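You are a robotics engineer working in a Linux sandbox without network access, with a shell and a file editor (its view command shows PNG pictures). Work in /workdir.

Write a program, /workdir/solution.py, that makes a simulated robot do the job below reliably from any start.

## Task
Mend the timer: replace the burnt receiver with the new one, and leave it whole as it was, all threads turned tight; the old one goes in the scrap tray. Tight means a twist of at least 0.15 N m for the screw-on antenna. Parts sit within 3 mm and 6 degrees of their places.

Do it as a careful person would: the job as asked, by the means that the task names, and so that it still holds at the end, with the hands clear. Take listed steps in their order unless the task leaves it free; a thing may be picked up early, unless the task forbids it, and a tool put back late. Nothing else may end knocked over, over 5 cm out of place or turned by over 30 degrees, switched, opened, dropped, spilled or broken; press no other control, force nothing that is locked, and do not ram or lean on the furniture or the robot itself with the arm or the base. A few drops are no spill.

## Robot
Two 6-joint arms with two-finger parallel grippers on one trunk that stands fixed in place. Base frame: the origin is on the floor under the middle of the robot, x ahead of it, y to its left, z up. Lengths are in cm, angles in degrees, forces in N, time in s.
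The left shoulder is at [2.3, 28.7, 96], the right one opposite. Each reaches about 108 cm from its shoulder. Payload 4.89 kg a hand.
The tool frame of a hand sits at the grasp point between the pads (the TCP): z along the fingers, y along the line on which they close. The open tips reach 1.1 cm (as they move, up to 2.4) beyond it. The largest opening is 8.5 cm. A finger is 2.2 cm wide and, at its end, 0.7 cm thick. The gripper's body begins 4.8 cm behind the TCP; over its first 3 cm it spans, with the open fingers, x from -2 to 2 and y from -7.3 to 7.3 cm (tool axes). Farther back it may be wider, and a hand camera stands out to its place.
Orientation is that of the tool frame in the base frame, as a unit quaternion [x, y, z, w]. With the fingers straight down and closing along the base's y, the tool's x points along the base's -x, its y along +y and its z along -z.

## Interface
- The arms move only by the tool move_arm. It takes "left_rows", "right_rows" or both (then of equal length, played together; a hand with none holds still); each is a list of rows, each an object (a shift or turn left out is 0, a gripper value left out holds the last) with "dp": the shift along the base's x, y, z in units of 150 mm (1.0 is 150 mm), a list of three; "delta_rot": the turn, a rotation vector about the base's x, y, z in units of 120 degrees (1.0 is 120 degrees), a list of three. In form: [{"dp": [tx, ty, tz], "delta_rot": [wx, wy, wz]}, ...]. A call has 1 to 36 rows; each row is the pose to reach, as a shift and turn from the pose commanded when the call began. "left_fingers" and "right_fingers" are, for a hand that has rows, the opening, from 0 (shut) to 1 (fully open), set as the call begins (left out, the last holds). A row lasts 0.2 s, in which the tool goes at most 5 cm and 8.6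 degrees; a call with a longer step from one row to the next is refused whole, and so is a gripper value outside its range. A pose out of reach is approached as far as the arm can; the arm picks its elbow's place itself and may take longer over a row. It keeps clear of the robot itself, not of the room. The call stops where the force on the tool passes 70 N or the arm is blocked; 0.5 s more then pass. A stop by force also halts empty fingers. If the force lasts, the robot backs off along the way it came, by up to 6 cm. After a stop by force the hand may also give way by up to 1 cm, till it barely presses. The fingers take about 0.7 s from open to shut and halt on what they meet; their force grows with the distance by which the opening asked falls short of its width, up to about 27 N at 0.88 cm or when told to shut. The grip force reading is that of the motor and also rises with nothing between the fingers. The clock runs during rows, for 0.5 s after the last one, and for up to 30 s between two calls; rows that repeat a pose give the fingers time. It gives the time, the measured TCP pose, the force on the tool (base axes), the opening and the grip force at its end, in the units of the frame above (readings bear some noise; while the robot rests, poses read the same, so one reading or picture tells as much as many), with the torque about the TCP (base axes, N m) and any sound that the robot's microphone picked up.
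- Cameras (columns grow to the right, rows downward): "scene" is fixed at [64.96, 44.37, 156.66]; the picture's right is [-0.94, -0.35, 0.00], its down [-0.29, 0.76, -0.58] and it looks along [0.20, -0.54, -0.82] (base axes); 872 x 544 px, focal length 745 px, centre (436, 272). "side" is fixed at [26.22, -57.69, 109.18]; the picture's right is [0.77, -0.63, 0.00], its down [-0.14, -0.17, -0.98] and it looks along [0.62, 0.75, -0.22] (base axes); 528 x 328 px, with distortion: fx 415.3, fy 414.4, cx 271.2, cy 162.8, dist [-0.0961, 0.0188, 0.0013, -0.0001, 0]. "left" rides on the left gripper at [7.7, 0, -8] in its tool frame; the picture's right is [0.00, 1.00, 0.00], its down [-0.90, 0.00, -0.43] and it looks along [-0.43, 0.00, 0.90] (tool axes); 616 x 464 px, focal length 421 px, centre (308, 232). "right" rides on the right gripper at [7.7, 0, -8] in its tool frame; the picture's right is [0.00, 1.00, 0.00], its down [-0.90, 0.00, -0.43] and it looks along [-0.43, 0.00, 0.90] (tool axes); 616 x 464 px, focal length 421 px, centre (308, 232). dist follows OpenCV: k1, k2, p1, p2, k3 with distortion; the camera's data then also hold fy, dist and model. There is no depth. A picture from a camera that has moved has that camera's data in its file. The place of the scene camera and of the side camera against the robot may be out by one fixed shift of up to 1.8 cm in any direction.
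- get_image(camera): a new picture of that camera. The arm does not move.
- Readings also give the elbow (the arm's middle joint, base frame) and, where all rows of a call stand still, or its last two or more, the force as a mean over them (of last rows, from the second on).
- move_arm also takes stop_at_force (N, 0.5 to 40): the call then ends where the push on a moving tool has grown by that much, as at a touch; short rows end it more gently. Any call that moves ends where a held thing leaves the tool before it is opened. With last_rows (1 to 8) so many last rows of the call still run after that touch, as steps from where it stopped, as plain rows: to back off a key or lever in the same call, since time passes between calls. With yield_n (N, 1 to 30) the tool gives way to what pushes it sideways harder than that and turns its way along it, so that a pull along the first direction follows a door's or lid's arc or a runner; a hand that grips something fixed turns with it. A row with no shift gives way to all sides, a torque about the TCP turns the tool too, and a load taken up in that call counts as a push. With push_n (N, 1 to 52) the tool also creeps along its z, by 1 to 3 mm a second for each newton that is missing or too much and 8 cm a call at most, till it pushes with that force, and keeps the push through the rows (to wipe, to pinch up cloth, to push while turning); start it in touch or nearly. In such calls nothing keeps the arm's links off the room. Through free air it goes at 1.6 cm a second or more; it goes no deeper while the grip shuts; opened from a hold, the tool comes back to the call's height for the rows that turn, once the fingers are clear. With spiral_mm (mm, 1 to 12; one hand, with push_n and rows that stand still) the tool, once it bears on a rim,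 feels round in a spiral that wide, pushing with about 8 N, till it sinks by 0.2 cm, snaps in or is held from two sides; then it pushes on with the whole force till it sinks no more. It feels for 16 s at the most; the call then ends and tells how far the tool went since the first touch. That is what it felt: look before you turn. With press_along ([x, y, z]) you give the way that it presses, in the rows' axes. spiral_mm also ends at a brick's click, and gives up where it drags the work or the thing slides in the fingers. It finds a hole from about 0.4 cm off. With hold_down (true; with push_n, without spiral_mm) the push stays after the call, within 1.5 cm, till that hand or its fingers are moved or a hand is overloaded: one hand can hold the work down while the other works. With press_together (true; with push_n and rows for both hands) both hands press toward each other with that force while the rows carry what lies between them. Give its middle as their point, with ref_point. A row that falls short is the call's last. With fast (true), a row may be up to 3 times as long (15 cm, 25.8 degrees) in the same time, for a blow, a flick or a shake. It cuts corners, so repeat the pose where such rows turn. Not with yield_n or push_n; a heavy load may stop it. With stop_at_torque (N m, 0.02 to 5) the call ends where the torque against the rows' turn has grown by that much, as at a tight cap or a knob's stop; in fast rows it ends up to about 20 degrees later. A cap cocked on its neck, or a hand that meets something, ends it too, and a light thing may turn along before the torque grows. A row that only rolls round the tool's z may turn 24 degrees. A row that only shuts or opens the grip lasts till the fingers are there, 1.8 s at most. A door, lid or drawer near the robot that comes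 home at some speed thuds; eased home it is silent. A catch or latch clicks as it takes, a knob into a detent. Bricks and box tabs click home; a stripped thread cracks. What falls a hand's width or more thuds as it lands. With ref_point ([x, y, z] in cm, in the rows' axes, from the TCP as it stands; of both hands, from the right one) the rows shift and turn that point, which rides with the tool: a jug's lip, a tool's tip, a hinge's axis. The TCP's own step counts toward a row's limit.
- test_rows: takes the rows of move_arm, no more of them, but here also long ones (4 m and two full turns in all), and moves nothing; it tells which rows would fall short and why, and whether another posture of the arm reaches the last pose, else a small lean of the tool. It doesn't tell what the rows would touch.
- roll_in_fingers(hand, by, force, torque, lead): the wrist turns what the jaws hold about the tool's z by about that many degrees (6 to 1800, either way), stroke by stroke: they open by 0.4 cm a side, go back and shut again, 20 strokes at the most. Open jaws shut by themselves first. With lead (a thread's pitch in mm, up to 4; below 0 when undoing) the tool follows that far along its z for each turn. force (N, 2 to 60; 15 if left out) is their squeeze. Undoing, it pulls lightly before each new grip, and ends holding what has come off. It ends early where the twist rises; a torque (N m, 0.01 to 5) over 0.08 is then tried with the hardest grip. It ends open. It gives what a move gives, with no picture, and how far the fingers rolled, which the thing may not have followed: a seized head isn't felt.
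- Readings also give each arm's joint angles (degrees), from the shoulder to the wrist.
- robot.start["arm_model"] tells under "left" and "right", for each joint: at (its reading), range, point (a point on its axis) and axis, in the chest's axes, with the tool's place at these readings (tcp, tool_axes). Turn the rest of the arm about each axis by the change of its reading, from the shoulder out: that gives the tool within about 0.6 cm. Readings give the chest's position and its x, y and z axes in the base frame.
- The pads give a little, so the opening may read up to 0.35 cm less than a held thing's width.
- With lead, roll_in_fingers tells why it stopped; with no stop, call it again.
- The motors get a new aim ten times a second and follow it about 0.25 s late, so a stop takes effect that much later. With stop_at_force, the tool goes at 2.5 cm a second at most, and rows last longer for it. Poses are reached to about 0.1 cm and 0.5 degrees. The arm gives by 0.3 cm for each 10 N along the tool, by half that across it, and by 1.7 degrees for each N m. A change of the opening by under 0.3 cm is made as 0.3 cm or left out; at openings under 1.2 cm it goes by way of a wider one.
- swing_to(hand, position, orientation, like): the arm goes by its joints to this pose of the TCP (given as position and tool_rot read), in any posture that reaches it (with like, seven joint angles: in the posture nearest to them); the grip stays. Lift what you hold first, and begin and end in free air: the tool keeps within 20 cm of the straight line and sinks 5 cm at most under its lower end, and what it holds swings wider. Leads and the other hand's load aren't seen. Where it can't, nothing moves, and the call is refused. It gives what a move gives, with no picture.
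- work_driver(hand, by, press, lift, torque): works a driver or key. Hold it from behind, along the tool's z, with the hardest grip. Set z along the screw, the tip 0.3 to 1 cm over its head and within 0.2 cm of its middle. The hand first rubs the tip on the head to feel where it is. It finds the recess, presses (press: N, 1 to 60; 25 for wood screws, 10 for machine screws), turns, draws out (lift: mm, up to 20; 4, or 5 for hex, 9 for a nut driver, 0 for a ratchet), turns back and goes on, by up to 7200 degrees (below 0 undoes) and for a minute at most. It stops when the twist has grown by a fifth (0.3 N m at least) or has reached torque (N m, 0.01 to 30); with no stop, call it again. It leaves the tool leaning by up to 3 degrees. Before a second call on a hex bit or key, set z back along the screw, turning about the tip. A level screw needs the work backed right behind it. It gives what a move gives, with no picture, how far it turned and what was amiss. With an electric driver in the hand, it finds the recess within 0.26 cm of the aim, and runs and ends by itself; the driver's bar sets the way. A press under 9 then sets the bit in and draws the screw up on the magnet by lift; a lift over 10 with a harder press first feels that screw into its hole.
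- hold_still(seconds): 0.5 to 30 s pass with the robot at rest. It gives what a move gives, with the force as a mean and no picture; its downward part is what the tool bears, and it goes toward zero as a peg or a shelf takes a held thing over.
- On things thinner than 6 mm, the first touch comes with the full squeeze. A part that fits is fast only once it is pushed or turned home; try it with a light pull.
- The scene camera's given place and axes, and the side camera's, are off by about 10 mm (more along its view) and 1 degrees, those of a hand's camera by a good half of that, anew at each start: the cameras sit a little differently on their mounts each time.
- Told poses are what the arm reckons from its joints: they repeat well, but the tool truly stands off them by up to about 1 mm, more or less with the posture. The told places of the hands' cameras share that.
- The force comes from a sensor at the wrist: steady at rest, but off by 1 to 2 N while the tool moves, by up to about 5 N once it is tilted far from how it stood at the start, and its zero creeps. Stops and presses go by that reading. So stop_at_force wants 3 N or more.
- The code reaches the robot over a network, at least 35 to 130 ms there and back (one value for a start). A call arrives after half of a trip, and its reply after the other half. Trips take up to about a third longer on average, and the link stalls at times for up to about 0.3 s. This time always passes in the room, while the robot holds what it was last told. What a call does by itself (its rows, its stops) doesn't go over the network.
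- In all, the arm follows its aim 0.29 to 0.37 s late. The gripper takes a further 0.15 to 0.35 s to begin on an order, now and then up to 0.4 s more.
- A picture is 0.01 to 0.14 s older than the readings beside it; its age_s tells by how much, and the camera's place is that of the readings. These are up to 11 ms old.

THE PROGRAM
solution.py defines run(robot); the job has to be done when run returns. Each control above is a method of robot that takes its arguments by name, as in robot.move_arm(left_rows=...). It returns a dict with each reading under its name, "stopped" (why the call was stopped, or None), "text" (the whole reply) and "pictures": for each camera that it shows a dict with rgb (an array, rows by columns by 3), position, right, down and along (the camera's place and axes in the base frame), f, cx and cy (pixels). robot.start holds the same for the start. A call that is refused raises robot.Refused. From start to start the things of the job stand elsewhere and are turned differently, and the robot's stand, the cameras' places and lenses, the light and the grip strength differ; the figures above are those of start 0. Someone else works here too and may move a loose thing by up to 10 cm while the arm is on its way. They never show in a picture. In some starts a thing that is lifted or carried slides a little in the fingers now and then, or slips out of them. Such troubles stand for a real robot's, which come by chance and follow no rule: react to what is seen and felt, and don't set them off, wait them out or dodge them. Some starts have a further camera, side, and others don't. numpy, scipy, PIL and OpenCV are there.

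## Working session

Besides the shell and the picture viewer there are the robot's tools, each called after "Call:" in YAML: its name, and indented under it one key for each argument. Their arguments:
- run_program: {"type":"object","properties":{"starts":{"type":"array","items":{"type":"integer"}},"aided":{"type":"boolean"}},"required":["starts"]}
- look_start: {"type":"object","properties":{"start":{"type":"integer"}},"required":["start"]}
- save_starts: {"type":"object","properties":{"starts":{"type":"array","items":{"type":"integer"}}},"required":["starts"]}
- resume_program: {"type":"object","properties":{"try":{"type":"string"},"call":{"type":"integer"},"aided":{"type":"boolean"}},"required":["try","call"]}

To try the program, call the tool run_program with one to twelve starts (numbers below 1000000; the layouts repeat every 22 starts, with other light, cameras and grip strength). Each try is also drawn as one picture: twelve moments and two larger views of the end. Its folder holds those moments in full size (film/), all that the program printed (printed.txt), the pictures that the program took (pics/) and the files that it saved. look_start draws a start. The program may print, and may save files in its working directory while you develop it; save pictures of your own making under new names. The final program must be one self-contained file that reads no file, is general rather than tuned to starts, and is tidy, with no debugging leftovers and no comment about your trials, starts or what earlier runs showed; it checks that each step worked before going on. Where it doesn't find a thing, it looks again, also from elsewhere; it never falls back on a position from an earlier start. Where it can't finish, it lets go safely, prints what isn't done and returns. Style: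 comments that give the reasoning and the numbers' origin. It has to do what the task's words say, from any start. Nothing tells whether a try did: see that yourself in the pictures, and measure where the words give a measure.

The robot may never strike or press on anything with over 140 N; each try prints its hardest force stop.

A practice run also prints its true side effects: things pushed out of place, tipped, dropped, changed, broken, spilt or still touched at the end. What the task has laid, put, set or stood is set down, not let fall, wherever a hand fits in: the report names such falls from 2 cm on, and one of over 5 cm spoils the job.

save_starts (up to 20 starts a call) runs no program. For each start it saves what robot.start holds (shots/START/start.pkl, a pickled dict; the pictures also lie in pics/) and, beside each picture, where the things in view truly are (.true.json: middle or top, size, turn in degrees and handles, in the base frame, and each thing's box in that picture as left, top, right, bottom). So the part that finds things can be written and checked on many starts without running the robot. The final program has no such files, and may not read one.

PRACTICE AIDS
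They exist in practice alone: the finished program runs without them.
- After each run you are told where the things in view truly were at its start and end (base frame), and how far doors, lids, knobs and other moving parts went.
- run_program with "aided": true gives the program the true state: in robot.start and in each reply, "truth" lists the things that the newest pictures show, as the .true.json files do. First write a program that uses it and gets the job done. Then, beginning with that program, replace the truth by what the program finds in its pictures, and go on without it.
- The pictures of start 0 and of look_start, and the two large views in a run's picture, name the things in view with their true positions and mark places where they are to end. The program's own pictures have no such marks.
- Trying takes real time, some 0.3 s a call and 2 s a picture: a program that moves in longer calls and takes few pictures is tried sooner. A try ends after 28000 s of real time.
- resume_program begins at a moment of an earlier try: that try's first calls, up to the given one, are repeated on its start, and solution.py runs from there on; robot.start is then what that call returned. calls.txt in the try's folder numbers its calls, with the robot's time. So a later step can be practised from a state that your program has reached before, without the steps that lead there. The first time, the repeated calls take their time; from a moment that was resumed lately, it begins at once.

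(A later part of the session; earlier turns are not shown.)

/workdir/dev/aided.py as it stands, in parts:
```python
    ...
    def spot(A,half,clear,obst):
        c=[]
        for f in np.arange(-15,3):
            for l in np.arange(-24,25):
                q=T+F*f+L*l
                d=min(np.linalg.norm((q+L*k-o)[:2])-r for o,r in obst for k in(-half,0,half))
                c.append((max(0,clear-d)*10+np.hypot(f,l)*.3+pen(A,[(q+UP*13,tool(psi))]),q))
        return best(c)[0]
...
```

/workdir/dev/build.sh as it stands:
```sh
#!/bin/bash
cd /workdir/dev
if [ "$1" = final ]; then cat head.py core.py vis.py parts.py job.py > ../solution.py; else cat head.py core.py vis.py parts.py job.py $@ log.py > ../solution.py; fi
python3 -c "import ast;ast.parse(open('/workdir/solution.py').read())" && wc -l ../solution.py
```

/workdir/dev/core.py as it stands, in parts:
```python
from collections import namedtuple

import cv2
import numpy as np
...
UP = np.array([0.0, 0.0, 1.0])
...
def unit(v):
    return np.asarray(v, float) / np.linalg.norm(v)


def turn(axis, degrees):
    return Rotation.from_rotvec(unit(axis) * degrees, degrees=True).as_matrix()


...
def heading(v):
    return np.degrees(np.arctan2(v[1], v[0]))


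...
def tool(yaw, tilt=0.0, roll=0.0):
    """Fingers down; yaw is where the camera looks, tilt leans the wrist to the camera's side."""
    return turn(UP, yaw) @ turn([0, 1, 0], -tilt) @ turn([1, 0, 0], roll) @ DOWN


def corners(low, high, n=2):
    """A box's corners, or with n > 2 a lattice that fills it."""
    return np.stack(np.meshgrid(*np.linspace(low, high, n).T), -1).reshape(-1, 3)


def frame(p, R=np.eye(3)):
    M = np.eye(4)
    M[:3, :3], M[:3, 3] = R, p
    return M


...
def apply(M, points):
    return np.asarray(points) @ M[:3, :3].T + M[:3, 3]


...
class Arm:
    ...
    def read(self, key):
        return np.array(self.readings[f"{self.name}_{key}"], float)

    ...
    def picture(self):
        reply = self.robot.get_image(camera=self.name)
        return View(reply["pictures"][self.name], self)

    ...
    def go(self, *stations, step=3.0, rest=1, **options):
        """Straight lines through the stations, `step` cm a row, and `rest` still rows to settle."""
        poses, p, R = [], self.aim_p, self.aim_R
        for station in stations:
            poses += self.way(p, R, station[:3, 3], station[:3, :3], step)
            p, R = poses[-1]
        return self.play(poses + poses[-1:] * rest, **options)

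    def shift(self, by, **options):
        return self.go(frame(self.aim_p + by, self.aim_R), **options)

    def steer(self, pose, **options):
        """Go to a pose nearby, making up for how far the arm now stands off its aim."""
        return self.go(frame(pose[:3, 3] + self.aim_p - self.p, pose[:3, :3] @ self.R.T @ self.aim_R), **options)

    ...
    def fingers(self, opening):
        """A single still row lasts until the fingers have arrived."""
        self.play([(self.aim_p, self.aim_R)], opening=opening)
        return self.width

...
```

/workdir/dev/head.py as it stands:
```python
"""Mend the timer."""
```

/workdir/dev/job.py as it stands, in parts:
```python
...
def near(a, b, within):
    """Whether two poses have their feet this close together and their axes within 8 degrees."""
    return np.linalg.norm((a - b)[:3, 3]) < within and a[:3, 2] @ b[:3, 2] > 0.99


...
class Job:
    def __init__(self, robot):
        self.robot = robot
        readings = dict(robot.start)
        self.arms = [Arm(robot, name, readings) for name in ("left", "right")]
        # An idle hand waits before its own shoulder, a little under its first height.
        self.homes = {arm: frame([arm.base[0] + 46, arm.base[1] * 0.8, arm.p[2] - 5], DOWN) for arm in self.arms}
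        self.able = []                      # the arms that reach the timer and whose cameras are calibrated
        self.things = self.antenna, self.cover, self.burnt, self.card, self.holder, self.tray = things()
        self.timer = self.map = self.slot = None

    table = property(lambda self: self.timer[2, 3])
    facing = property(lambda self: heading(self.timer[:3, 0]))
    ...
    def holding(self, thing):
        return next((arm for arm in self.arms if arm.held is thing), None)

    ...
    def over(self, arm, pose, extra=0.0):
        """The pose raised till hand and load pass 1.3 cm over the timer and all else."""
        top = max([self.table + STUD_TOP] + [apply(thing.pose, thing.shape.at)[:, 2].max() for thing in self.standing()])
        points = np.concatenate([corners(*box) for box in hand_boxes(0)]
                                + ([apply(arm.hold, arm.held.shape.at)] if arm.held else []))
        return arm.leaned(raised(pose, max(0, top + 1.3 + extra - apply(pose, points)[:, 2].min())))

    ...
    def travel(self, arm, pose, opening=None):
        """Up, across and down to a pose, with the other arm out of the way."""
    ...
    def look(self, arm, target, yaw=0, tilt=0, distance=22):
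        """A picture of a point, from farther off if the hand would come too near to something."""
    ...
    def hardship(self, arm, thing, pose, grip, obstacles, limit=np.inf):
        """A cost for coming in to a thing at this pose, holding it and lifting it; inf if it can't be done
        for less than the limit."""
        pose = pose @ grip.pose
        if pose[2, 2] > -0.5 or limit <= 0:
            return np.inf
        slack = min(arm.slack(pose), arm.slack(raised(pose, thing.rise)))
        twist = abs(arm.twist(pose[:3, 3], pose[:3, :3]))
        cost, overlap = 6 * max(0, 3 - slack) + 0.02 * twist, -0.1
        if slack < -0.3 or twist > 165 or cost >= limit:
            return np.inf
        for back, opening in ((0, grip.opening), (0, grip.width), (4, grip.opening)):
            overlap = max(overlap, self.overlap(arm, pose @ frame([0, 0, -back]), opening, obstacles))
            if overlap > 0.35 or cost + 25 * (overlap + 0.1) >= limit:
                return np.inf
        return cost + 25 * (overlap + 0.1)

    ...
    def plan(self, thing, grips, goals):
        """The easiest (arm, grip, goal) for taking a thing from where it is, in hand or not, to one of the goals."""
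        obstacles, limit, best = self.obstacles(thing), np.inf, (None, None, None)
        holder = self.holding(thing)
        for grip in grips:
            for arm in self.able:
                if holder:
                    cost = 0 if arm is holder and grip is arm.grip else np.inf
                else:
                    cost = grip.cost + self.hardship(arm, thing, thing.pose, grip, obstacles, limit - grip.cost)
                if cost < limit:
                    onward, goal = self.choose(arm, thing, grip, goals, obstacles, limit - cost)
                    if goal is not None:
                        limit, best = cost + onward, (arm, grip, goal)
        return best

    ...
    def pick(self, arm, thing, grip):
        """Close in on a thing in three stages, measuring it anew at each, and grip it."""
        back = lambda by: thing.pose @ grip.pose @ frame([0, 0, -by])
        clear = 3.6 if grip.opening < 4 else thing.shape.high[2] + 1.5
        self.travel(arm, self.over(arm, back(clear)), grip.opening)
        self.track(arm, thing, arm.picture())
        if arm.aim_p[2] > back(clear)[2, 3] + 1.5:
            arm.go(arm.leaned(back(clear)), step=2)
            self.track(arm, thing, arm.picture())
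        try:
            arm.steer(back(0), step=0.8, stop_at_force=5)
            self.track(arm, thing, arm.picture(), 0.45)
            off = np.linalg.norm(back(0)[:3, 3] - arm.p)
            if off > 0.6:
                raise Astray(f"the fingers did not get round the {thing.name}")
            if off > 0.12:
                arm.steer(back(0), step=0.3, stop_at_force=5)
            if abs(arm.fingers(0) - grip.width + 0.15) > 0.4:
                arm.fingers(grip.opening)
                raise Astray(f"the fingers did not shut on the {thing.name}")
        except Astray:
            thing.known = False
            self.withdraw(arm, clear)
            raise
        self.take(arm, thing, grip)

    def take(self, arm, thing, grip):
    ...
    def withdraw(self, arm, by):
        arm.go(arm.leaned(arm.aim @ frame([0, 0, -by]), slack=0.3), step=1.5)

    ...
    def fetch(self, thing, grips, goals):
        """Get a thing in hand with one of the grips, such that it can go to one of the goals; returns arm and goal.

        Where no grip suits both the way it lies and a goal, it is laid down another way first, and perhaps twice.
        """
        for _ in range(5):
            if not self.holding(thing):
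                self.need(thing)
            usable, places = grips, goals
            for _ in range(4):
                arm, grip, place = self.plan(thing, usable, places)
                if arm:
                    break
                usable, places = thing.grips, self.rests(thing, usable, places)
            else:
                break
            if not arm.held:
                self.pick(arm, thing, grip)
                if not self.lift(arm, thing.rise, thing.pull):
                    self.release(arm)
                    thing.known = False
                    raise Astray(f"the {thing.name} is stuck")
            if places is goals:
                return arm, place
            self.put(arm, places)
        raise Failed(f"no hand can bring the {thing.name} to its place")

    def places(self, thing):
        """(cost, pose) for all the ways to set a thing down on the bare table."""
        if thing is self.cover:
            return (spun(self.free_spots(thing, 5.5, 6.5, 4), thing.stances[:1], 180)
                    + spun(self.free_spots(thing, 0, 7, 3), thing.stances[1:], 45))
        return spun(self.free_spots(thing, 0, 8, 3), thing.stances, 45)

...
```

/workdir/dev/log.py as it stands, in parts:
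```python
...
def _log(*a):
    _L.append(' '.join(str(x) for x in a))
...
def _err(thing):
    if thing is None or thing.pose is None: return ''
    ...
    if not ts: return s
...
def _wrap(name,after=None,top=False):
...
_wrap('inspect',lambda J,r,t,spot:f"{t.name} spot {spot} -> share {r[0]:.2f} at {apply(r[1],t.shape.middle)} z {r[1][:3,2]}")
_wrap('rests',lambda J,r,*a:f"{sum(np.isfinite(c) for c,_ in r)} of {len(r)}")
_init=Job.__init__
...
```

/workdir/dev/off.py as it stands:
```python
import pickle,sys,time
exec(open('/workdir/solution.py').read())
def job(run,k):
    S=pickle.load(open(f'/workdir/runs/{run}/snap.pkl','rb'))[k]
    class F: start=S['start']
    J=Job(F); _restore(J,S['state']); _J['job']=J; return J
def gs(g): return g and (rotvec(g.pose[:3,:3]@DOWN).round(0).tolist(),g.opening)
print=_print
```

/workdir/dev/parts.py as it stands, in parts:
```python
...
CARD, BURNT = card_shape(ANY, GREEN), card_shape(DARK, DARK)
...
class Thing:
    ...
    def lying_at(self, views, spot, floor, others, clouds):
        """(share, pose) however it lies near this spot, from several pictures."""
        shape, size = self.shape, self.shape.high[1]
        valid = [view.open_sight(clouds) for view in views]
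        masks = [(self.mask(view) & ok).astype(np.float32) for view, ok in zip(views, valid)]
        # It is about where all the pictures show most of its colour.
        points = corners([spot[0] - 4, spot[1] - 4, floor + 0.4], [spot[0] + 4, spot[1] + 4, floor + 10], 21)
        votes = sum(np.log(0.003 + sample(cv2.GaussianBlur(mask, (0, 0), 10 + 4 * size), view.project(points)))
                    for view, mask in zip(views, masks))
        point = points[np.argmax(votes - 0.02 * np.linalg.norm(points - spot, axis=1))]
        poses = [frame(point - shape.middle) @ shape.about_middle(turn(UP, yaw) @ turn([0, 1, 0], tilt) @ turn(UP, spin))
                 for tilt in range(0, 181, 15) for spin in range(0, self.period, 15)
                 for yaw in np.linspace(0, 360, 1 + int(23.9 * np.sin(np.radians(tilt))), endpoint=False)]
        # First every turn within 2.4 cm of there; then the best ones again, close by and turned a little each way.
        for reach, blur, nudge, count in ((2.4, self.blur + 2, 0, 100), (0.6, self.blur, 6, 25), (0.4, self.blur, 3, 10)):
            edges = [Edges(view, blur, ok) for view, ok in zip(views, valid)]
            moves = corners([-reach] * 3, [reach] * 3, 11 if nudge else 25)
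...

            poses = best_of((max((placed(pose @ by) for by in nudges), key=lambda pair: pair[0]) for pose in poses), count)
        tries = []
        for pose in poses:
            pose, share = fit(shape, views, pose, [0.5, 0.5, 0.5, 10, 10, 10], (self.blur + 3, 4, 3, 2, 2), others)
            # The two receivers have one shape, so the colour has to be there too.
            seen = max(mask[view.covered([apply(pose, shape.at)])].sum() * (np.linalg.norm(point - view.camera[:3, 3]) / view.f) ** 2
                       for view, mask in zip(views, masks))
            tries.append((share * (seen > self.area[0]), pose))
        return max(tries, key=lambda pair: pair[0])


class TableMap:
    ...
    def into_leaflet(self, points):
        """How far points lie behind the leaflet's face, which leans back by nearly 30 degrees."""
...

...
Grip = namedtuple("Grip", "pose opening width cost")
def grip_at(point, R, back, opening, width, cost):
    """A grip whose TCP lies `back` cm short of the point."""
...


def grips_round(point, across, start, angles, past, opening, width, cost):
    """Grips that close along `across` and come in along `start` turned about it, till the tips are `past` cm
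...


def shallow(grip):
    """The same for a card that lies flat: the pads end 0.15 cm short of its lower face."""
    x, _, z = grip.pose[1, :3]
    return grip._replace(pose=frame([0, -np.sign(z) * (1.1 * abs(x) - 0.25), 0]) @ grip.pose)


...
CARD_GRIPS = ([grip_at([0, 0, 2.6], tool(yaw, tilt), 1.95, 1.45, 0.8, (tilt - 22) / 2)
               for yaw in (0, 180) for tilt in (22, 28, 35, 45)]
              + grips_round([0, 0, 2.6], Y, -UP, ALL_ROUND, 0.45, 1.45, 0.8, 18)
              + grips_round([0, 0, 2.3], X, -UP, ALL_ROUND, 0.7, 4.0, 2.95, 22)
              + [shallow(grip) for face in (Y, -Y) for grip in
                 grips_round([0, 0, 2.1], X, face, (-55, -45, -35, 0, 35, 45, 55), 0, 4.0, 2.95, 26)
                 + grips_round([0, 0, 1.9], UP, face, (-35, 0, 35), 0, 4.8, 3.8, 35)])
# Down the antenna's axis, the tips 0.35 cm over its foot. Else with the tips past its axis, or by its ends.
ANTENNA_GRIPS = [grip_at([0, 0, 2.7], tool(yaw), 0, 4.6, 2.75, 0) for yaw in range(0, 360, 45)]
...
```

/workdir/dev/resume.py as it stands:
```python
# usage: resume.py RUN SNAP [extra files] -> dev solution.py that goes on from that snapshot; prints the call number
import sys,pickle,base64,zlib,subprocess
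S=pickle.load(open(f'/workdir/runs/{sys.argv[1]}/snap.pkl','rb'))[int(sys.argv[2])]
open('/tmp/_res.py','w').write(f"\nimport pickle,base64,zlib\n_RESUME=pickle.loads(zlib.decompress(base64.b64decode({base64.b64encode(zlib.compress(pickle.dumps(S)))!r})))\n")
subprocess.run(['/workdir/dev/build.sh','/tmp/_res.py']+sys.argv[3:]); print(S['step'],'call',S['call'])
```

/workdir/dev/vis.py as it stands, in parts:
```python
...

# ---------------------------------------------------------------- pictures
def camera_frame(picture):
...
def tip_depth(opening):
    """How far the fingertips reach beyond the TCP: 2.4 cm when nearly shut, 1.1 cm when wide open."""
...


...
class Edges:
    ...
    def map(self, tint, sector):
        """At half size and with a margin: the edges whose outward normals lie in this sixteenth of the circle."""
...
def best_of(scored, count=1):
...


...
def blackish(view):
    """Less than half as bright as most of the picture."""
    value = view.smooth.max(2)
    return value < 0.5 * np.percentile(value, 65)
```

View /tmp/a.png

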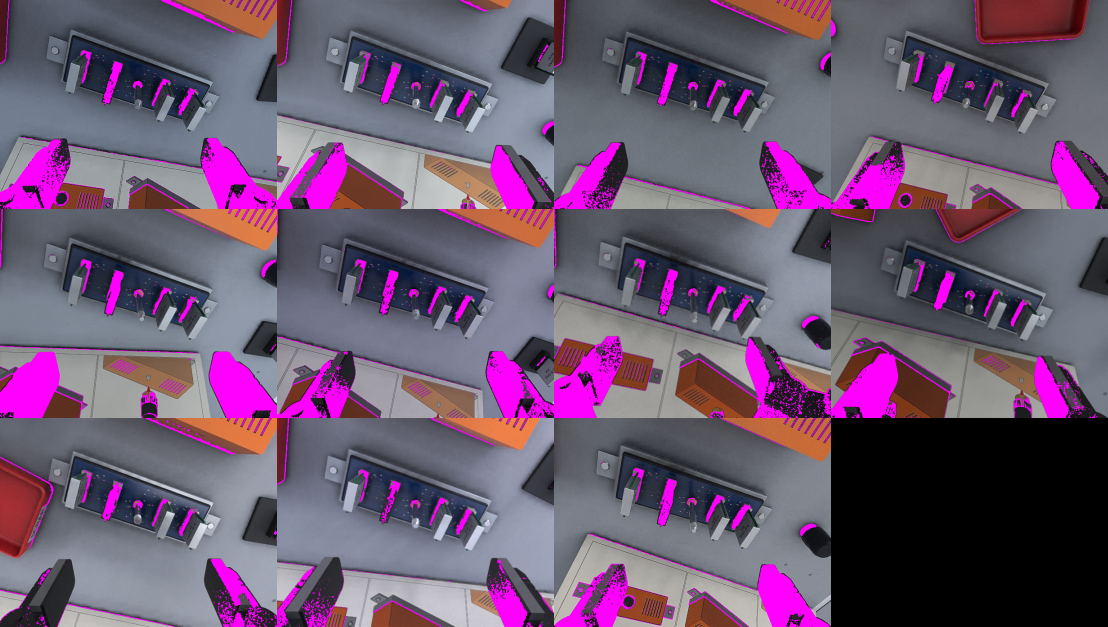

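```bash
cd /workdir/dev && cp job.py job_v3.py && cp parts.py parts_v3.py && cp vis.py vis_v3.py && python3 - <<'E'
import re
def sub(f,a,b,n=1):
    s=open(f).read(); assert s.count(a)>=1,(f,a); assert n!=1 or s.count(a)==1,(f,a,s.count(a)); open(f,'w').write(s.replace(a,b))
sub('vis.py','''    """Less than half as bright as most of the picture."""
    value = view.smooth.max(2)
    return value < 0.5 * np.percentile(value, 65)''','''    """Less than half as bright as most of the picture, but neither coloured, like the board, nor a thin line."""
    value = view.smooth.max(2)
    dark = (value < 0.5 * np.percentile(value, 65)) & (np.ptp(view.smooth, axis=2) < 0.3 * value + 3)
    return ndimage.binary_opening(dark, np.ones((5, 5)))''')
sub('vis.py','''# ---------------------------------------------------------------- pictures''','''def sunk(points, others):
    """Which points lie more than 0.25 cm deep in one of the other (shape, pose)."""
    inside = np.zeros(len(points), bool)
    for shape, pose in others:
        local = apply(np.linalg.inv(pose), points)
        for low, high in shape.solids:
            inside |= (np.abs(local - (low + high) / 2) < np.abs(high - low) / 2 - 0.25).all(1)
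    return inside


# ---------------------------------------------------------------- pictures''')
sub('parts.py','''        points = corners([spot[0] - 4, spot[1] - 4, floor + 0.4], [spot[0] + 4, spot[1] + 4, floor + 10], 21)
''','''        points = corners([spot[0] - 4, spot[1] - 4, floor + 0.4], [spot[0] + 4, spot[1] + 4, floor + 10], 21)
        points = points[~sunk(points, others)]
''')
sub('parts.py','''            tries.append((share * (seen > self.area[0]), pose))''','''            tries.append((share * (seen > self.area[0] and sunk(apply(pose, shape.at), others).mean() < 0.1), pose))''')
E
./build.sh; (python3 tf.py '018_*' > /tmp/o1.txt 2>&1 &) ; timeout 570 python3 tl.py '017_*' 2>&1 | cut -c1-200; cat /tmp/o1.txt
```

```text
1712 ../solution.py
017_start13 12 antenna err [ 0.02 -0.03  0.2 ] tilt 0/0  share 0.79 20s r w2.75 c0 ->z[0. 0. 1.] 0s
017_start15 12 antenna err [ 0.02  0.05 -0.06] tilt 92/90  share 0.76 16s l w4.1 c35 ->z[-1.  1.  0.] | r w2.75 c22 ->z[0. 0. 1.] | l w2.75 c0 ->z[0. 0. 1.] 8s
017_start15 25 burnt receiver err [ 0.04 -0.03  0.04] tilt 90/90  share 0.72 38s l w2.95 c26 ->z[ 1. -0.  0.] 1s
017_start15 33 new receiver err [0.02 0.07 0.01] tilt 90/90  share 0.78 43s l w0.8 c18 ->z[0. 1. 0.] | l w0.8 c6.5 ->z[0. 0. 1.] 3s
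017_start15 39 cover err [ 0.01 -0.07 -0.14] tilt 0/0  share 0.96 31s l w5.6 c0.0 ->z[0. 0. 1.] 0s
017_start16 12 antenna err [-0.02 -0.01  0.17] tilt 0/0  share 0.82 21s l w2.75 c0 ->z[0. 0. 1.] 0s
017_start17 12 antenna err [-0.01 -0.07 -0.09] tilt 1/0  share 0.86 20s l w2.75 c0 ->z[0. 0. 1.] 0s
017_start18 12 antenna err [ 0.02 -0.05  0.1 ] tilt 0/0  share 0.92 20s r w2.75 c0 ->z[0. 0. 1.] 0s
017_start19 12 antenna err [0.01 0.01 0.07] tilt 0/0  share 0.87 20s l w2.75 c0 ->z[0. 0. 1.] 0s
017_start20 12 antenna err [ 0.01  0.04 -0.14] tilt 1/0  share 0.89 18s l w2.75 c0 ->z[0. 0. 1.] 0s
017_start21 12 antenna err [ 0.05 -0.    0.09] tilt 90/90  share 0.83 17s l w2.75 c22 ->z[1. 1. 0.] | l w2.75 c22 ->z[0. 0. 1.] | l w2.75 c0 ->z[0. 0. 1.] 6s
017_start21 18 cover err [-0.04  0.01  0.16] tilt 10/10  share 0.96 27s l w5.6 c5.0 ->z[0. 0. 1.] 0s
017_start22 12 antenna err [-0.04 -0.02 -0.05] tilt 115/115  share 0.87 18s l w2.75 c22 ->z[-1. -0.  0.] | l w2.75 c22 ->z[0. 0. 1.] | l w2.75 c0 ->z[0. 0. 1.] 9s
017_start22 18 cover err [ 0.   -0.05 -0.04] tilt 180/180  share 1.00 27s l w5.6 c25 ->z[-1. -1.  0.] | r w5.6 c25 ->z[0. 0. 1.] | l w5.6 c0.0 ->z[0. 0. 1.] 2s
017_start25 12 antenna err [0.01 0.03 0.22] tilt 1/0  share 0.72 18s l w2.75 c0 ->z[0. 0. 1.] 0s
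017_start29 12 antenna err [0.08 0.09 0.18] tilt 0/0  share 0.79 19s l w2.75 c0 ->z[0. 0. 1.] 0s
017_start36 8 antenna err [0.07 0.03 0.16] tilt 0/0  share 0.85 19s r w2.75 c0 ->z[0. 0. 1.] 0s
018_start13 14 antenna share 0.81 (was 0.81) err (array([-0.01, -0.07,  0.18]), 'tilt 89/90', 'spot off 0.9') 19s
018_start13 25 cover share 1.00 (was 1.00) err (array([ 0.09, -0.  ,  0.04]), 'tilt 90/90', 'spot off 0.8') 28s
018_start13 52 new receiver share 0.82 (was 0.82) err (array([ 0.03, -0.01,  0.18]), 'tilt 23/24', 'spot off 0.3') 41s
018_start13 66 cover share 0.99 (was 1.00) err (array([0.01, 0.  , 0.1 ]), 'tilt 5/5', 'spot off 1.5') 28s
018_start13 79 antenna share 0.00 (was 0.49) err (array([9.45, 2.53, 2.55]), 'tilt 7/90', 'spot off 9.2') 24s
018_start13 82 antenna share 0.39 (was 0.37) err (array([10.99, -8.83, -1.01]), 'tilt 82/90', 'spot off 10.3') 22s
018_start13 85 antenna share 0.81 (was 0.82) err (array([ 0.07, -0.01,  0.18]), 'tilt 88/90', 'spot off 0.4') 21s
018_start16 28 burnt receiver share 0.71 (was 0.71) err (array([-0.05, -0.05,  0.14]), 'tilt 107/104', 'spot off 0.3') 41s
018_start16 37 burnt receiver share 0.77 (was 0.77) err (array([ 0.04, -0.02,  0.12]), 'tilt 99/97', 'spot off 0.5') 40s
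018_start16 46 burnt receiver share 0.74 (was 0.73) err (array([ 0.03, -0.01,  0.06]), 'tilt 96/97', 'spot off 0.5') 37s
018_start16 55 burnt receiver share 0.77 (was 0.77) err (array([ 0.  , -0.02,  0.1 ]), 'tilt 96/97', 'spot off 0.4') 37s
018_start16 64 burnt receiver share 0.78 (was 0.78) err (array([-0.01, -0.01,  0.09]), 'tilt 96/97', 'spot off 0.2') 37s
018_start17 18 cover share 0.98 (was 0.98) err (array([-0.04, -0.01, -0.04]), 'tilt 0/0', 'spot off 0.4') 29s
```

```bash
cd /workdir/dev && cat > ed.py <<'E'
def sub(f,a,b):
    s=open('/workdir/dev/'+f).read(); assert s.count(a)==1,(f,a,s.count(a)); open('/workdir/dev/'+f,'w').write(s.replace(a,b))
E
python3 - <<'E'
from ed import sub
sub('job.py','''        self.timer = self.map = self.slot = None
''','''        self.timer = self.map = self.slot = None
        self.missed = []                    # poses of the hand at which a grip has failed
''')
sub('job.py','''            if overlap > 0.35 or cost''','''            if overlap > 0.15 or cost''')
sub('job.py','''                    cost = grip.cost + self.hardship(arm, thing, thing.pose, grip, obstacles, limit - grip.cost)
''','''                    cost = grip.cost + 40 * sum(near(thing.pose @ grip.pose, pose, 1) for pose in self.missed)
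                    cost += self.hardship(arm, thing, thing.pose, grip, obstacles, limit - cost)
''')
sub('job.py','''        except Astray:
            thing.known = False
            self.withdraw(arm, clear)
            raise
''','''        except Astray:
            thing.known = False
            self.missed.append(back(0))
            self.withdraw(arm, clear)
            raise
''')
sub('job.py','''        Where no grip suits both the way it lies and a goal, it is laid down another way first, and perhaps twice.
        """
        for _ in range(5):''','''        Where no grip suits both the way it lies and a goal, it is laid down another way first, and perhaps twice.
        """
        for _ in range(6):''')
sub('job.py','''            else:
                break
            if not arm.held:
                self.pick''','''            else:
                if self.holding(thing) or not self.drag(thing):
                    break
                continue
            if not arm.held:
                self.pick''')
sub('job.py','''    def places(self, thing):''','''    def ways_out(self, thing, obstacles):
        """Straight slides, as shifts 1 cm apart, that bring a thing to more room on the table; the best first."""
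        taken, lengths, ways = cKDTree(obstacles[:, :2]), np.arange(16.0), []
        for angle in range(0, 360, 15):
            way = np.outer(lengths, turn(UP, angle)[:, 0])
            points = thing.middle + way
            room = np.minimum(taken.query(points[:, :2])[0], -self.map.into_leaflet(points))
            # It may brush along what it lies against, but not run into anything, and it ends on bare table.
            free = np.cumprod(room > min(room[0], 2.4) - 0.3) * (self.map.room(points) > 2)
            gain = free * (np.minimum(room, 7) - room[0] - 0.08 * lengths)
            if gain.max() > 0:
                ways.append((gain.max(), way[:gain.argmax() + 1]))
        return best_of(ways, len(ways))

    def drag(self, thing):
        """Draw a small thing that the fingers can't get round into the open, with their shut tips pressed on its top."""
        shape, obstacles = thing.shape, self.obstacles(thing)
        if thing is self.cover or thing.middle[2] > self.table + 2.5:
            return False
        top = thing.middle + UP * np.min((shape.high - shape.middle) / (np.abs(thing.pose[2, :3]) + 1e-6))
        touches = [grip_at(top, tool(yaw, tilt), tip_depth(0), 0, 0, 0) for tilt in (0, -15, 15, -30, 30) for yaw in range(0, 360, 30)]
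        for way, touch, arm in product(self.ways_out(thing, obstacles), touches, self.able):
            if all(self.hardship(arm, thing, frame(shift), touch, obstacles) < 20 for shift in way):
                self.travel(arm, self.over(arm, touch.pose @ frame([0, 0, -5])))
                arm.go(touch.pose @ frame([0, 0, -5]), step=1.5, opening=0)
                if not arm.go(touch.pose @ frame([0, 0, 0.8]), step=0.5, stop_at_force=3.5):
                    arm.shift(way[-1], step=0.6, push_n=4, press_along=[0, 0, -1])
                self.withdraw(arm, 5)
                thing.pose, thing.known = frame(way[-1]) @ thing.pose, False
                return True
        return False

    def places(self, thing):''')
sub('core.py','''from collections import namedtuple
''','''from collections import namedtuple
from itertools import product
''')
sub('log.py','''_wrap('rests',''','''_wrap('drag',lambda J,r,t:f"{r} to {t.middle}")
_wrap('rests',''')
E
tail -n +14 /tmp/o1.txt; ./build.sh; python3 resume.py 018_start19 8; grep -n "" /workdir/runs/018_start19/calls.txt | sed -n '170,173p' | cut -c1-150
```

```text
018_start17 34 burnt receiver share 0.65 (was 0.70) err (array([-0.07, -0.07, -0.01]), 'tilt 24/25', 'spot off 0.8') 37s
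018_start18 28 burnt receiver share 0.52 (was 0.90) err None 34s
1751 ../solution.py
1754 ../solution.py
new_in call 171
170:170 325.4 s move_arm
171:171 326.7 s move_arm
172:172 328.6 s move_arm
173:173 328.7 s get_image
```

Call:
resume_program:
  try: "018_start19"
  call: 171
  aided: true

```text
start 19: the program ran to its end; ended at 721 s after 96 calls; force stops 0; side effects: none; picture: runs/019_start19/film.png
truly, at the start (base frame, cm): timer cover middle [82.5, 10.0, 78.0], turned -90.0 degrees; receiver middle [83.9, 30.6, 76.7], turned -82.0 degrees; screw-on antenna middle [82.5, 10.0, 82.6], turned -90.0 degrees; scrap tray top [82.0, -9.0, 74.4], turned -90.0 degrees; card holder middle [83.9, 30.6, 74.7], turned -82.0 degrees; knurled nut middle [72.0, 52.7, 74.6], turned -90.0 degrees; knurled nut middle [72.0, 58.3, 74.6], turned -90.0 degrees; contact board middle [80.5, 55.5, 74.8], turned -96.0 degrees
truly, at the end (base frame, cm): timer cover middle [71.5, 10.0, 76.6], turned -90.0 degrees; receiver middle [82.5, 15.8, 78.1], turned -90.0 degrees; receiver middle [82.5, 12.6, 78.1], turned -90.0 degrees; receiver middle [89.4, 11.4, 74.4], turned -42.0 degrees; receiver middle [82.5, 4.2, 78.1], turned -90.0 degrees; screw-on antenna middle [75.5, 23.9, 76.0], turned 43.0 degrees; burnt receiver middle [81.7, -9.7, 74.8], turned -122.0 degrees; scrap tray top [82.0, -9.0, 74.4], turned -90.0 degrees; knurled nut middle [72.0, 52.7, 74.6], turned -90.0 degrees; knurled nut middle [72.0, 58.3, 74.6], turned -90.0 degrees; card holder middle [83.9, 30.6, 74.7], turned -82.0 degrees; contact board middle [80.5, 55.5, 74.8], turned -96.0 degrees
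['new_in Failed no hand can bring the new receiver to its place share 0.79'] ['Stopped, since no hand can bring the new receiver to i']
```

```bash
cd /workdir/runs && tail -n +14 /tmp/o1.txt | tail -n +3; grep -v 'pic ' 019_start19/log.txt | cut -c1-200 | sed -n '1,60p' | grep -v 'rests' | head -40
```

```text
018_start19 14 antenna share 0.74 (was 0.74) err (array([0.04, 0.04, 0.1 ]), 'tilt 88/90', 'spot off 0.8') 15s
018_start19 25 cover share 0.99 (was 0.99) err (array([ 0.07, -0.03,  0.12]), 'tilt 0/0', 'spot off 0.6') 23s
018_start19 46 new receiver share 0.79 (was 0.80) err (array([-0.05, -0.  ,  0.16]), 'tilt 90/90', 'spot off 1.1') 32s
018_start20 14 antenna share 0.86 (was 0.87) err (array([ 0.02, -0.01, -0.11]), 'tilt 91/90', 'spot off 0.1') 12s
018_start20 40 new receiver share 0.79 (was 0.79) err (array([0.05, 0.06, 0.02]), 'tilt 90/90', 'spot off 0.8') 19s
018_start20 65 antenna share 0.93 (was 0.93) err (array([-0.  ,  0.07,  0.07]), 'tilt 1/0', 'spot off 0.2') 10s
018_start21 18 cover share 0.99 (was 0.99) err (array([-0.01,  0.03,  0.11]), 'tilt 0/0', 'spot off 0.5') 20s
018_start21 39 new receiver share 0.60 (was 0.60) err (array([-0.  ,  0.  ,  0.11]), 'tilt 100/100', 'spot off 3.1') 30s
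018_start21 47 new receiver share 0.54 (was 0.56) err (array([-0.01,  0.06,  0.16]), 'tilt 99/100', 'spot off 0.7') 33s
018_start36 14 cover share 0.99 (was 0.99) err (array([0.03, 0.01, 0.01]), 'tilt 81/81', 'spot off 0.5') 25s
018_start36 36 burnt receiver share 0.00 (was 0.65) err None 36s
018_start36 43 burnt receiver share 0.00 (was 0.86) err None 31s
STEP new_in [] snap 0 call 172
STEP find ['new receiver'] snap 0 call 172
    l #173 t329.7 n6 {'left_fingers': 1.0} p[83.11 14.08 97.03] e[-0.05  0.01 -0.04] F[ 0.7  0.2 -0.3] Mz0.0 w8.47  
    l #175 t332.4 n9 {'left_fingers': 1.0} p[87.68 10.52 87.23] e[-0.01  0.04 -0.07] F[ 0.  -0.6  0.2] Mz0.02 w8.47  
    l #177 t335.0 n9 {'left_fingers': 1.0} p[89.6  12.57 87.3 ] e[-0.05  0.03 -0.04] F[ 0.2 -0.3  0.6] Mz0.02 w8.47  
    l #179 t337.4 n8 {'left_fingers': 1.0} p[87.04 12.92 87.31] e[-0.03  0.03  0.01] F[ 0.  -0.5  1. ] Mz0.0 w8.47  
   inspect new receiver spot [88.39 11.94 75.53] -> share 0.79 at [89.34 11.6  74.59] z [ 0.74 -0.67 -0.01] share 0.79 26.9s
   find new receiver at [89.34 11.6  74.59] yaw 47.7 tilt 90.4 ERR [-0.06 -0.    0.19] dyaw 32.7 truetilt 90 share 0.79 27.0s
    l #181 t371.4 n16  p[87.65 10.65 85.24] e[-0.03  0.01 -0.09] F[-1.  -0.8  0.9] Mz0.0 w8.47  
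    l #182 t373.5 n4 {'left_fingers': 0.0} p[87.69 10.66 82.11] e[ 0.01  0.02 -0.02] F[-1.1 -0.8  0.7] Mz0.01 w0.0  
    l #183 t376.6 n13 {'top_at_force': 3.5} p[88.75 11.35 77.39] e[-0.23 -0.04  0.87] F[-0.6 -0.4  1.9] Mz0.0 w0.0 stopped in row 12 (left hand): the force on the tool changed by as much as was asked;
    l #184 t381.5 n21 {'push_n': 4, 'press_along': ''} p[88.68 -0.67 76.59] e[-0.07 -0.02 -0.8 ] F[-1.7  3.7  5. ] Mz-0.01 w0.0  
    l #185 t383.2 n5  p[87.62 -1.34 81.28] e[ 0.05 -0.05 -0.15] F[ 0.1 -0.2 -0.6] Mz0.01 w0.0  
   drag True to [89.34 -0.4  74.59] share 0.00 0.5s
STEP find ['new receiver'] snap 0 call 185
    l #186 t384.3 n2  p[87.6  -1.34 85.16] e[ 0.03 -0.05 -0.17] F[-1.1 -0.8  0.4] Mz0.0 w0.0  
    l #187 t389.2 n21  p[52.06 33.58 98.67] e[ 0.05 -0.02 -0.23] F[0.2 0.2 0.2] Mz0.01 w0.0  
    r #188 t392.5 n13 {'ight_fingers': 1.0} p[84.78 -3.4  97.39] e[-0.08 -0.03 -0.08] F[-1.1  0.6  0.6] Mz-0.03 w8.51  
    r #190 t395.7 n12  p[ 51.87 -33.61 105.37] e[-0.12 -0.01 -0.06] F[-0.3  0.4  0.5] Mz0.02 w8.51  
    l #191 t399.0 n13 {'left_fingers': 1.0} p[87.51  9.41 87.15] e[ 0.03 -0.04 -0.15] F[-0.3  0.1 -0.3] Mz0.0 w8.51  
    l #193 t401.6 n9 {'left_fingers': 1.0} p[89.29 11.56 87.16] e[ 0.01 -0.06 -0.19] F[-0.2 -0.4  0.4] Mz0.0 w8.51  
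    l #195 t404.1 n8 {'left_fingers': 1.0} p[86.88 11.8  87.14] e[ 0.02 -0.07 -0.16] F[ 0.5 -0.4  0.5] Mz-0.01 w8.51  
   inspect new receiver spot [88.19 10.92 75.53] -> share 0.73 at [89.38 11.56 74.51] z [ 0.74 -0.67  0.  ] share 0.73 26.2s
   find new receiver at [89.38 11.56 74.51] yaw 47.8 tilt 89.8 ERR [-0.02  0.06  0.11] dyaw -0.2 truetilt 90 share 0.73 26.3s
    l #197 t438.1 n16  p[87.74 10.51 85.16] e[ 0.02 -0.09 -0.17] F[-1.  -0.6 -0.3] Mz0.01 w8.51  
    l #198 t440.2 n4 {'left_fingers': 0.0} p[87.76 10.52 81.86] e[ 0.04 -0.08 -0.19] F[-0.5 -1.2  0.2] Mz0.01 w0.0  
    l #199 t443.1 n13 {'top_at_force': 3.5} p[88.82 11.15 77.42] e[-0.2  -0.2   0.97] F[-0.9  0.   0.7] Mz0.02 w0.0 stopped in row 12 (left hand): the force on the tool changed by as much as was asked
    l #200 t448.0 n21 {'push_n': 4, 'press_along': ''} p[88.79 -0.87 76.61] e[-0.03 -0.02 -0.81] F[0.1 1.8 3.2] Mz-0.02 w0.0  
    l #201 t449.7 n5  p[87.73 -1.5  81.32] e[ 0.05  0.02 -0.12] F[-0.6 -1.2  0. ] Mz0.01 w0.0  
   drag True to [89.38 -0.44 74.51] share 0.00 0.4s
STEP find ['new receiver'] snap 0 call 201
    l #202 t450.8 n2  p[87.66 -1.47 85.16] e[-0.02  0.05 -0.17] F[ 0.3 -1.  -0.4] Mz0.04 w0.0  
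    l #203 t455.9 n21  p[51.99 33.61 98.75] e[-0.02  0.01 -0.15] F[ 0.8 -1.4 -0.4] Mz0.01 w0.0  
    r #204 t459.2 n13 {'ight_fingers': 1.0} p[84.83 -3.39 97.44] e[-0.07  0.02 -0.03] F[-0.8  1.1  0.6] Mz-0.03 w8.51  
    r #206 t462.4 n12  p[ 51.93 -33.6  105.41] e[-0.06  0.   -0.02] F[-0.7 -0.2  0.3] Mz0.03 w8.51  
    l #207 t465.8 n13 {'left_fingers': 1.0} p[87.56  9.46 87.16] e[-0.02  0.03 -0.14] F[ 0.  -0.6 -0.1] Mz0.02 w8.51  
    l #209 t468.4 n9 {'left_fingers': 1.0} p[89.39 11.64 87.23] e[ 0.02  0.05 -0.12] F[-0.5  0.4 -0.1] Mz0.01 w8.51  
    l #211 t470.8 n8 {'left_fingers': 1.0} p[86.97 11.89 87.2 ] e[ 0.01  0.05 -0.1 ] F[-0.7 -0.5  0.3] Mz0.03 w8.51  
   inspect new receiver spot [88.28 10.9  75.53] -> share 0.74 at [89.43 11.55 74.51] z [ 0.74 -0.67 -0.01] share 0.74 25.5s
   find new receiver at [89.43 11.55 74.51] yaw 47.6 tilt 90.5 ERR [0.03 0.05 0.11] dyaw -0.4 truetilt 90 share 0.74 25.6s
```

```bash
cd /workdir/dev && python3 - <<'E'
from ed import sub
sub('job.py','''                    arm.shift(way[-1], step=0.6, push_n=4, press_along=[0, 0, -1])
''','''                    arm.shift(UP * 0, rest=8, push_n=7, press_along=[0, 0, -1])
                    arm.shift(way[-1], step=0.5, push_n=7, press_along=[0, 0, -1])
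''')
E
cat > /tmp/hk.py <<'E'

def _HOOK():
    d=Job.drag
    def drag(J,t):
        r=d(J,t); J.look(J.able[0],t.middle,0,0,30); _log('AFTER',_err(t)); raise SystemExit
    Job.drag=drag
E
python3 resume.py 018_start19 8 /tmp/hk.py
```

```text
1761 ../solution.py
new_in call 171
```

Call:
resume_program:
  try: "018_start19"
  call: 171
  aided: true

```text
start 19: the program ran to its end; ended at 386 s after 18 calls; force stops 0; side effects: none; picture: runs/020_start19/film.png
truly, at the start (base frame, cm): timer cover middle [82.5, 10.0, 78.0], turned -90.0 degrees; receiver middle [83.9, 30.6, 76.7], turned -82.0 degrees; screw-on antenna middle [82.5, 10.0, 82.6], turned -90.0 degrees; scrap tray top [82.0, -9.0, 74.4], turned -90.0 degrees; card holder middle [83.9, 30.6, 74.7], turned -82.0 degrees; knurled nut middle [72.0, 52.7, 74.6], turned -90.0 degrees; knurled nut middle [72.0, 58.3, 74.6], turned -90.0 degrees; contact board middle [80.5, 55.5, 74.8], turned -96.0 degrees
truly, at the end (base frame, cm): timer cover middle [71.5, 10.0, 76.6], turned -90.0 degrees; receiver middle [82.5, 15.8, 78.1], turned -90.0 degrees; receiver middle [82.5, 12.6, 78.1], turned -90.0 degrees; receiver middle [89.4, 11.5, 74.4], turned -42.0 degrees; receiver middle [82.5, 4.2, 78.1], turned -90.0 degrees; screw-on antenna middle [75.5, 23.9, 76.0], turned 43.0 degrees; burnt receiver middle [81.7, -9.7, 74.8], turned -122.0 degrees; scrap tray top [82.0, -9.0, 74.4], turned -90.0 degrees; scrap tray middle [82.0, -9.0, 75.2], turned -90.0 degrees; lap timer leaflet middle [103.9, 4.3, 87.3], turned -75.0 degrees; card holder middle [83.9, 30.6, 74.7], turned -82.0 degrees
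[] []
```

```bash
cd /workdir/runs && grep -v 'pic ' 020_start19/log.txt | cut -c1-200 | tail -9
```

```text
    l #182 t366.5 n4 {'left_fingers': 0.0} p[87.66 10.62 82.09] e[-0.03 -0.02 -0.01] F[-0.6 -0.3 -0.4] Mz0.0 w0.0  
    l #183 t369.5 n13 {'top_at_force': 3.5} p[88.74 11.28 77.42] e[-0.25 -0.11  0.92] F[-0.6 -0.6  1.6] Mz0.01 w0.0 stopped in row 12 (left hand): the force on the tool changed by as much as was asked
    l #184 t372.0 n9 {'push_n': 7, 'press_along': ''} p[88.73 11.28 77.41] e[-0.01  0.   -0.01] F[-2.1  0.3  6.2] Mz0.01 w0.0  
    l #185 t377.7 n25 {'push_n': 7, 'press_along': ''} p[88.78 -0.55 76.6 ] e[ 0.05  0.17 -0.81] F[-0.9  5.1  6.7] Mz-0.02 w0.0  
    l #186 t379.4 n5  p[87.65 -1.41 81.02] e[-0.03 -0.18 -0.41] F[-0.7 -0.7 -0.5] Mz0.01 w0.0  
   drag True to [89.35 -0.41 74.56] share 0.00 0.3s
    l #187 t380.5 n2  p[87.66 -1.42 84.92] e[-0.02 -0.19 -0.41] F[-0.6 -0.5 -0.5] Mz0.0 w0.0  
    l #188 t385.8 n23 {'left_fingers': 1.0} p[85.29 -0.56 93.87] e[ 0.   -0.18 -0.39] F[-0.4 -0.9 -0.5] Mz-0.01 w8.47  
AFTER new receiver at [89.35 -0.41 74.56] yaw 47.8 tilt 90.2 ERR [ 6.85 -4.61 -3.54] dyaw -42.2 truetilt 0
```

```bash
cd /workdir/dev && ./build.sh && cat > /tmp/g.py <<'E'
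exec(open('/workdir/dev/off.py').read())
rng=np.random.default_rng(0)
def S(tilts,offs,op=4.0,ends=(-35,0,35)): return [shallow(g) for face in (Y,-Y) for o in offs for g in grips_round([0,0,o],X,face,tilts,0,op,2.95,26)]+[shallow(g) for face in (Y,-Y) for g in grips_round([0,0,1.9],UP,face,ends,0,op+.8,3.8,35)]
sets={'now':CARD_GRIPS,'tilts':S(range(-60,61,15),[2.1],ends=range(-45,46,15)),'tilts+offs':S(range(-60,61,15),[1.5,3.0],ends=range(-45,46,15)),'all op3.7':S(range(-60,61,15),[1.5,3.0],3.7,ends=range(-45,46,15))}
for run,k in (('018_start19',7),('018_start21',6),('018_start36',5)):
    J=job(run,k); t=J.card; t.known=False; ob=J.obstacles(t); tree=cKDTree(ob[:,:2]); res={n:0 for n in sets}; N=0
    while N<60:
        P=J.timer@frame([rng.uniform(-9,9),rng.uniform(-14,14),0],turn(UP,rng.uniform(0,360)))@t.stances[0]
        pts=apply(P,CARD.at)
        if tree.query(pts[:,:2])[0].min()<.35 or J.map.into_leaflet(pts).max()>-.1: continue
        N+=1
        for n,G in sets.items(): res[n]+=any(np.isfinite(J.hardship(a,t,P,g,ob)) for g in G for a in J.able)
    print(run,J.timer[:2,3],res,{n:len(G) for n,G in sets.items()})
E
python3 /tmp/g.py
```

```text
1752 ../solution.py
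018_start19 [82.5   9.99] {'now': 44, 'tilts': 52, 'tilts+offs': 55, 'all op3.7': 55} {'now': 112, 'tilts': 64, 'tilts+offs': 100, 'all op3.7': 100}
018_start21 [87.55  4.95] {'now': 28, 'tilts': 49, 'tilts+offs': 51, 'all op3.7': 51} {'now': 112, 'tilts': 64, 'tilts+offs': 100, 'all op3.7': 100}
018_start36 [ 68.98 -47.68] {'now': 57, 'tilts': 59, 'tilts+offs': 59, 'all op3.7': 59} {'now': 112, 'tilts': 64, 'tilts+offs': 100, 'all op3.7': 100}
```

```bash
cd /workdir/dev && python3 - <<'E'
from ed import sub
s=open('job.py').read()
a=s.index('    def drag(self, thing):'); b=s.index('    def places(self, thing):')
s=s[:a]+'''    def sweep(self, thing):
        """Push a small thing that the fingers can't get round out into the open. False if there is no way."""
        if thing is self.cover or thing.middle[2] > self.table + 2.5:
            return False
        obstacles, body = self.obstacles(thing), apply(thing.pose, thing.shape.at)
        # Two fingertips 2 cm apart keep it on its way; in a narrow gap the side of the shut fingers has to do.
        pushers = [(2.0, yaw, tilt) for tilt in (0, -15, 15, -30, 30) for yaw in (0, 180)]
        pushers += [(0.0, yaw, tilt) for tilt in (0, -12) for yaw in (90, -90)]
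        for way, (opening, yaw, tilt), arm in product(self.ways_out(thing, obstacles), pushers, self.able):
            ahead, R = unit(way[-1]), tool(heading(way[-1]) + yaw, tilt)
            tips = corners((-1.1, -opening / 2 - 0.7, 1.4), (1.1, opening / 2 + 0.7, tip_depth(opening))) @ R.T
            # The tips start 0.3 cm behind it and 0.2 cm over the table.
            start = thing.middle - tips.mean(0)
            start += ahead * ((body @ ahead).min() - 0.3 - ((start + tips) @ ahead).max())
            start[2] = arm.timer[2, 3] + 0.2 - tips[:, 2].min()
            pusher = Grip(frame(start, R), opening, opening, 0)
            if all(self.hardship(arm, thing, frame(shift), pusher, obstacles) < 25 for shift in way):
                back = pusher.pose @ frame([0, 0, -5])
                self.travel(arm, self.over(arm, back))
                arm.fingers(opening)
                if arm.go(back, step=1.5) and arm.steer(pusher.pose, step=0.8, stop_at_force=4):
                    arm.shift(way[-1], step=0.5, stop_at_force=5)
                thing.pose, thing.known = frame(arm.p - start) @ thing.pose, False
                self.withdraw(arm, 5)
                return True
        return False

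'''+s[b:]
open('job.py','w').write(s)
sub('job.py','not self.drag(thing)','not self.sweep(thing)')
sub('log.py',"_wrap('drag'","_wrap('sweep'")
sub('parts.py','''              + [shallow(grip) for face in (Y, -Y) for grip in
                 grips_round([0, 0, 2.1], X, face, (-55, -45, -35, 0, 35, 45, 55), 0, 4.0, 2.95, 26)
                 + grips_round([0, 0, 1.9], UP, face, (-35, 0, 35), 0, 4.8, 3.8, 35)])''','''              + [shallow(grip) for face in (Y, -Y) for grip in
                 grips_round([0, 0, 2.9], X, face, range(-60, 61, 15), 0, 4.0, 2.95, 26)
                 + grips_round([0, 0, 1.7], X, face, range(-60, 61, 15), 0, 4.0, 2.95, 26)
                 + grips_round([0, 0, 1.9], UP, face, range(-45, 46, 15), 0, 4.8, 3.8, 35)])''')
sub('parts.py','''    return grip._replace(pose=frame([0, -np.sign(z) * (1.1 * abs(x) - 0.25), 0]) @ grip.pose)''','''    return grip._replace(pose=frame([0, -np.sign(z) * (1.1 * abs(x) - 0.25), 0]) @ grip.pose)''')
E
python3 resume.py 018_start21 7
```

```text
1764 ../solution.py
new_in call 153
```

Call:
resume_program:
  try: "018_start21"
  call: 153
  aided: true

```text
start 21: the program ran to its end; ended at 385 s after 25 calls; force stops 0; side effects: none; picture: runs/021_start21/film.png
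truly, at the start (base frame, cm): timer cover middle [87.5, 5.0, 78.0], turned -90.0 degrees; receiver middle [77.6, 16.1, 76.7], turned -85.0 degrees; screw-on antenna middle [87.5, 5.0, 82.6], turned -90.0 degrees; scrap tray top [87.0, -14.0, 74.4], turned -90.0 degrees; knurled nut middle [77.0, 47.7, 74.6], turned -90.0 degrees; card holder middle [77.6, 16.1, 74.7], turned -85.0 degrees; knurled nut middle [77.0, 53.3, 74.6], turned -90.0 degrees; contact board middle [85.5, 50.5, 74.8], turned -96.0 degrees; cell spacer middle [96.0, 50.5, 74.6], turned -86.0 degrees; lap timer leaflet middle [103.5, 11.8, 87.3], turned -91.0 degrees
truly, at the end (base frame, cm): timer cover middle [76.5, 0.0, 76.6], turned -90.0 degrees; receiver middle [87.5, 10.8, 78.1], turned -90.0 degrees; receiver middle [87.5, 7.6, 78.1], turned -90.0 degrees; receiver middle [82.1, 3.6, 74.4], turned 61.0 degrees; receiver middle [87.5, -0.8, 78.1], turned -90.0 degrees; screw-on antenna middle [87.6, 22.0, 76.0], turned 17.0 degrees; burnt receiver middle [86.3, -15.3, 74.8], turned -153.0 degrees; scrap tray top [87.0, -14.0, 74.4], turned -90.0 degrees; card holder middle [77.6, 16.1, 74.7], turned -85.0 degrees
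['new_in Failed no hand can bring the new receiver to its place share 0.65'] ['Stopped, since no hand can bring the new receiver to i']
```

```bash
cd /workdir/runs && grep -v '^    [lr] \|pic \|measure_' 021_start21/log.txt | cut -c1-180 | head -50
```

```text
STEP new_in [] snap 0 call 154
STEP find ['new receiver'] snap 0 call 154
   inspect new receiver spot [83.29  8.26 75.47] -> share 0.64 at [82.92  5.23 75.13] z [-0.51 -0.84 -0.17] share 0.64 22.5s
   find new receiver at [82.92  5.23 75.13] yaw -33.4 tilt 99.8 ERR [0.02 0.03 0.13] dyaw -39.4 truetilt 100 share 0.64 22.6s
   rests 70 of 96 share 0.00 1.1s
   rests 96 of 96 share 0.00 1.9s
   rests 96 of 96 share 0.00 2.1s
   rests 96 of 96 share 0.00 3.0s
   sweep True to [82.92  2.31 75.23] share 0.00 0.3s
STEP find ['new receiver'] snap 0 call 168
   inspect new receiver spot [82.32  4.38 75.47] -> share 0.65 at [82.16  3.57 74.51] z [-0.48 -0.87  0.02] share 0.65 19.0s
   find new receiver at [82.16  3.57 74.51] yaw -29.1 tilt 88.7 ERR [ 0.06 -0.03  0.11] dyaw -0.1 truetilt 90 share 0.65 19.1s
   rests 70 of 96 share 0.00 1.2s
   rests 96 of 96 share 0.00 2.2s
   rests 96 of 96 share 0.00 2.7s
   rests 96 of 96 share 0.00 2.8s
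   sweep False to [82.16  3.57 74.51] share 0.00 0.0s
  !! new_in Failed no hand can bring the new receiver to its place share 0.65
PRINT Stopped, since no hand can bring the new receiver to its place. Not done: plugging in the new receiver, putting the cover back, screwing the antenna tight.
STEP leave [] snap 0 call 177
```

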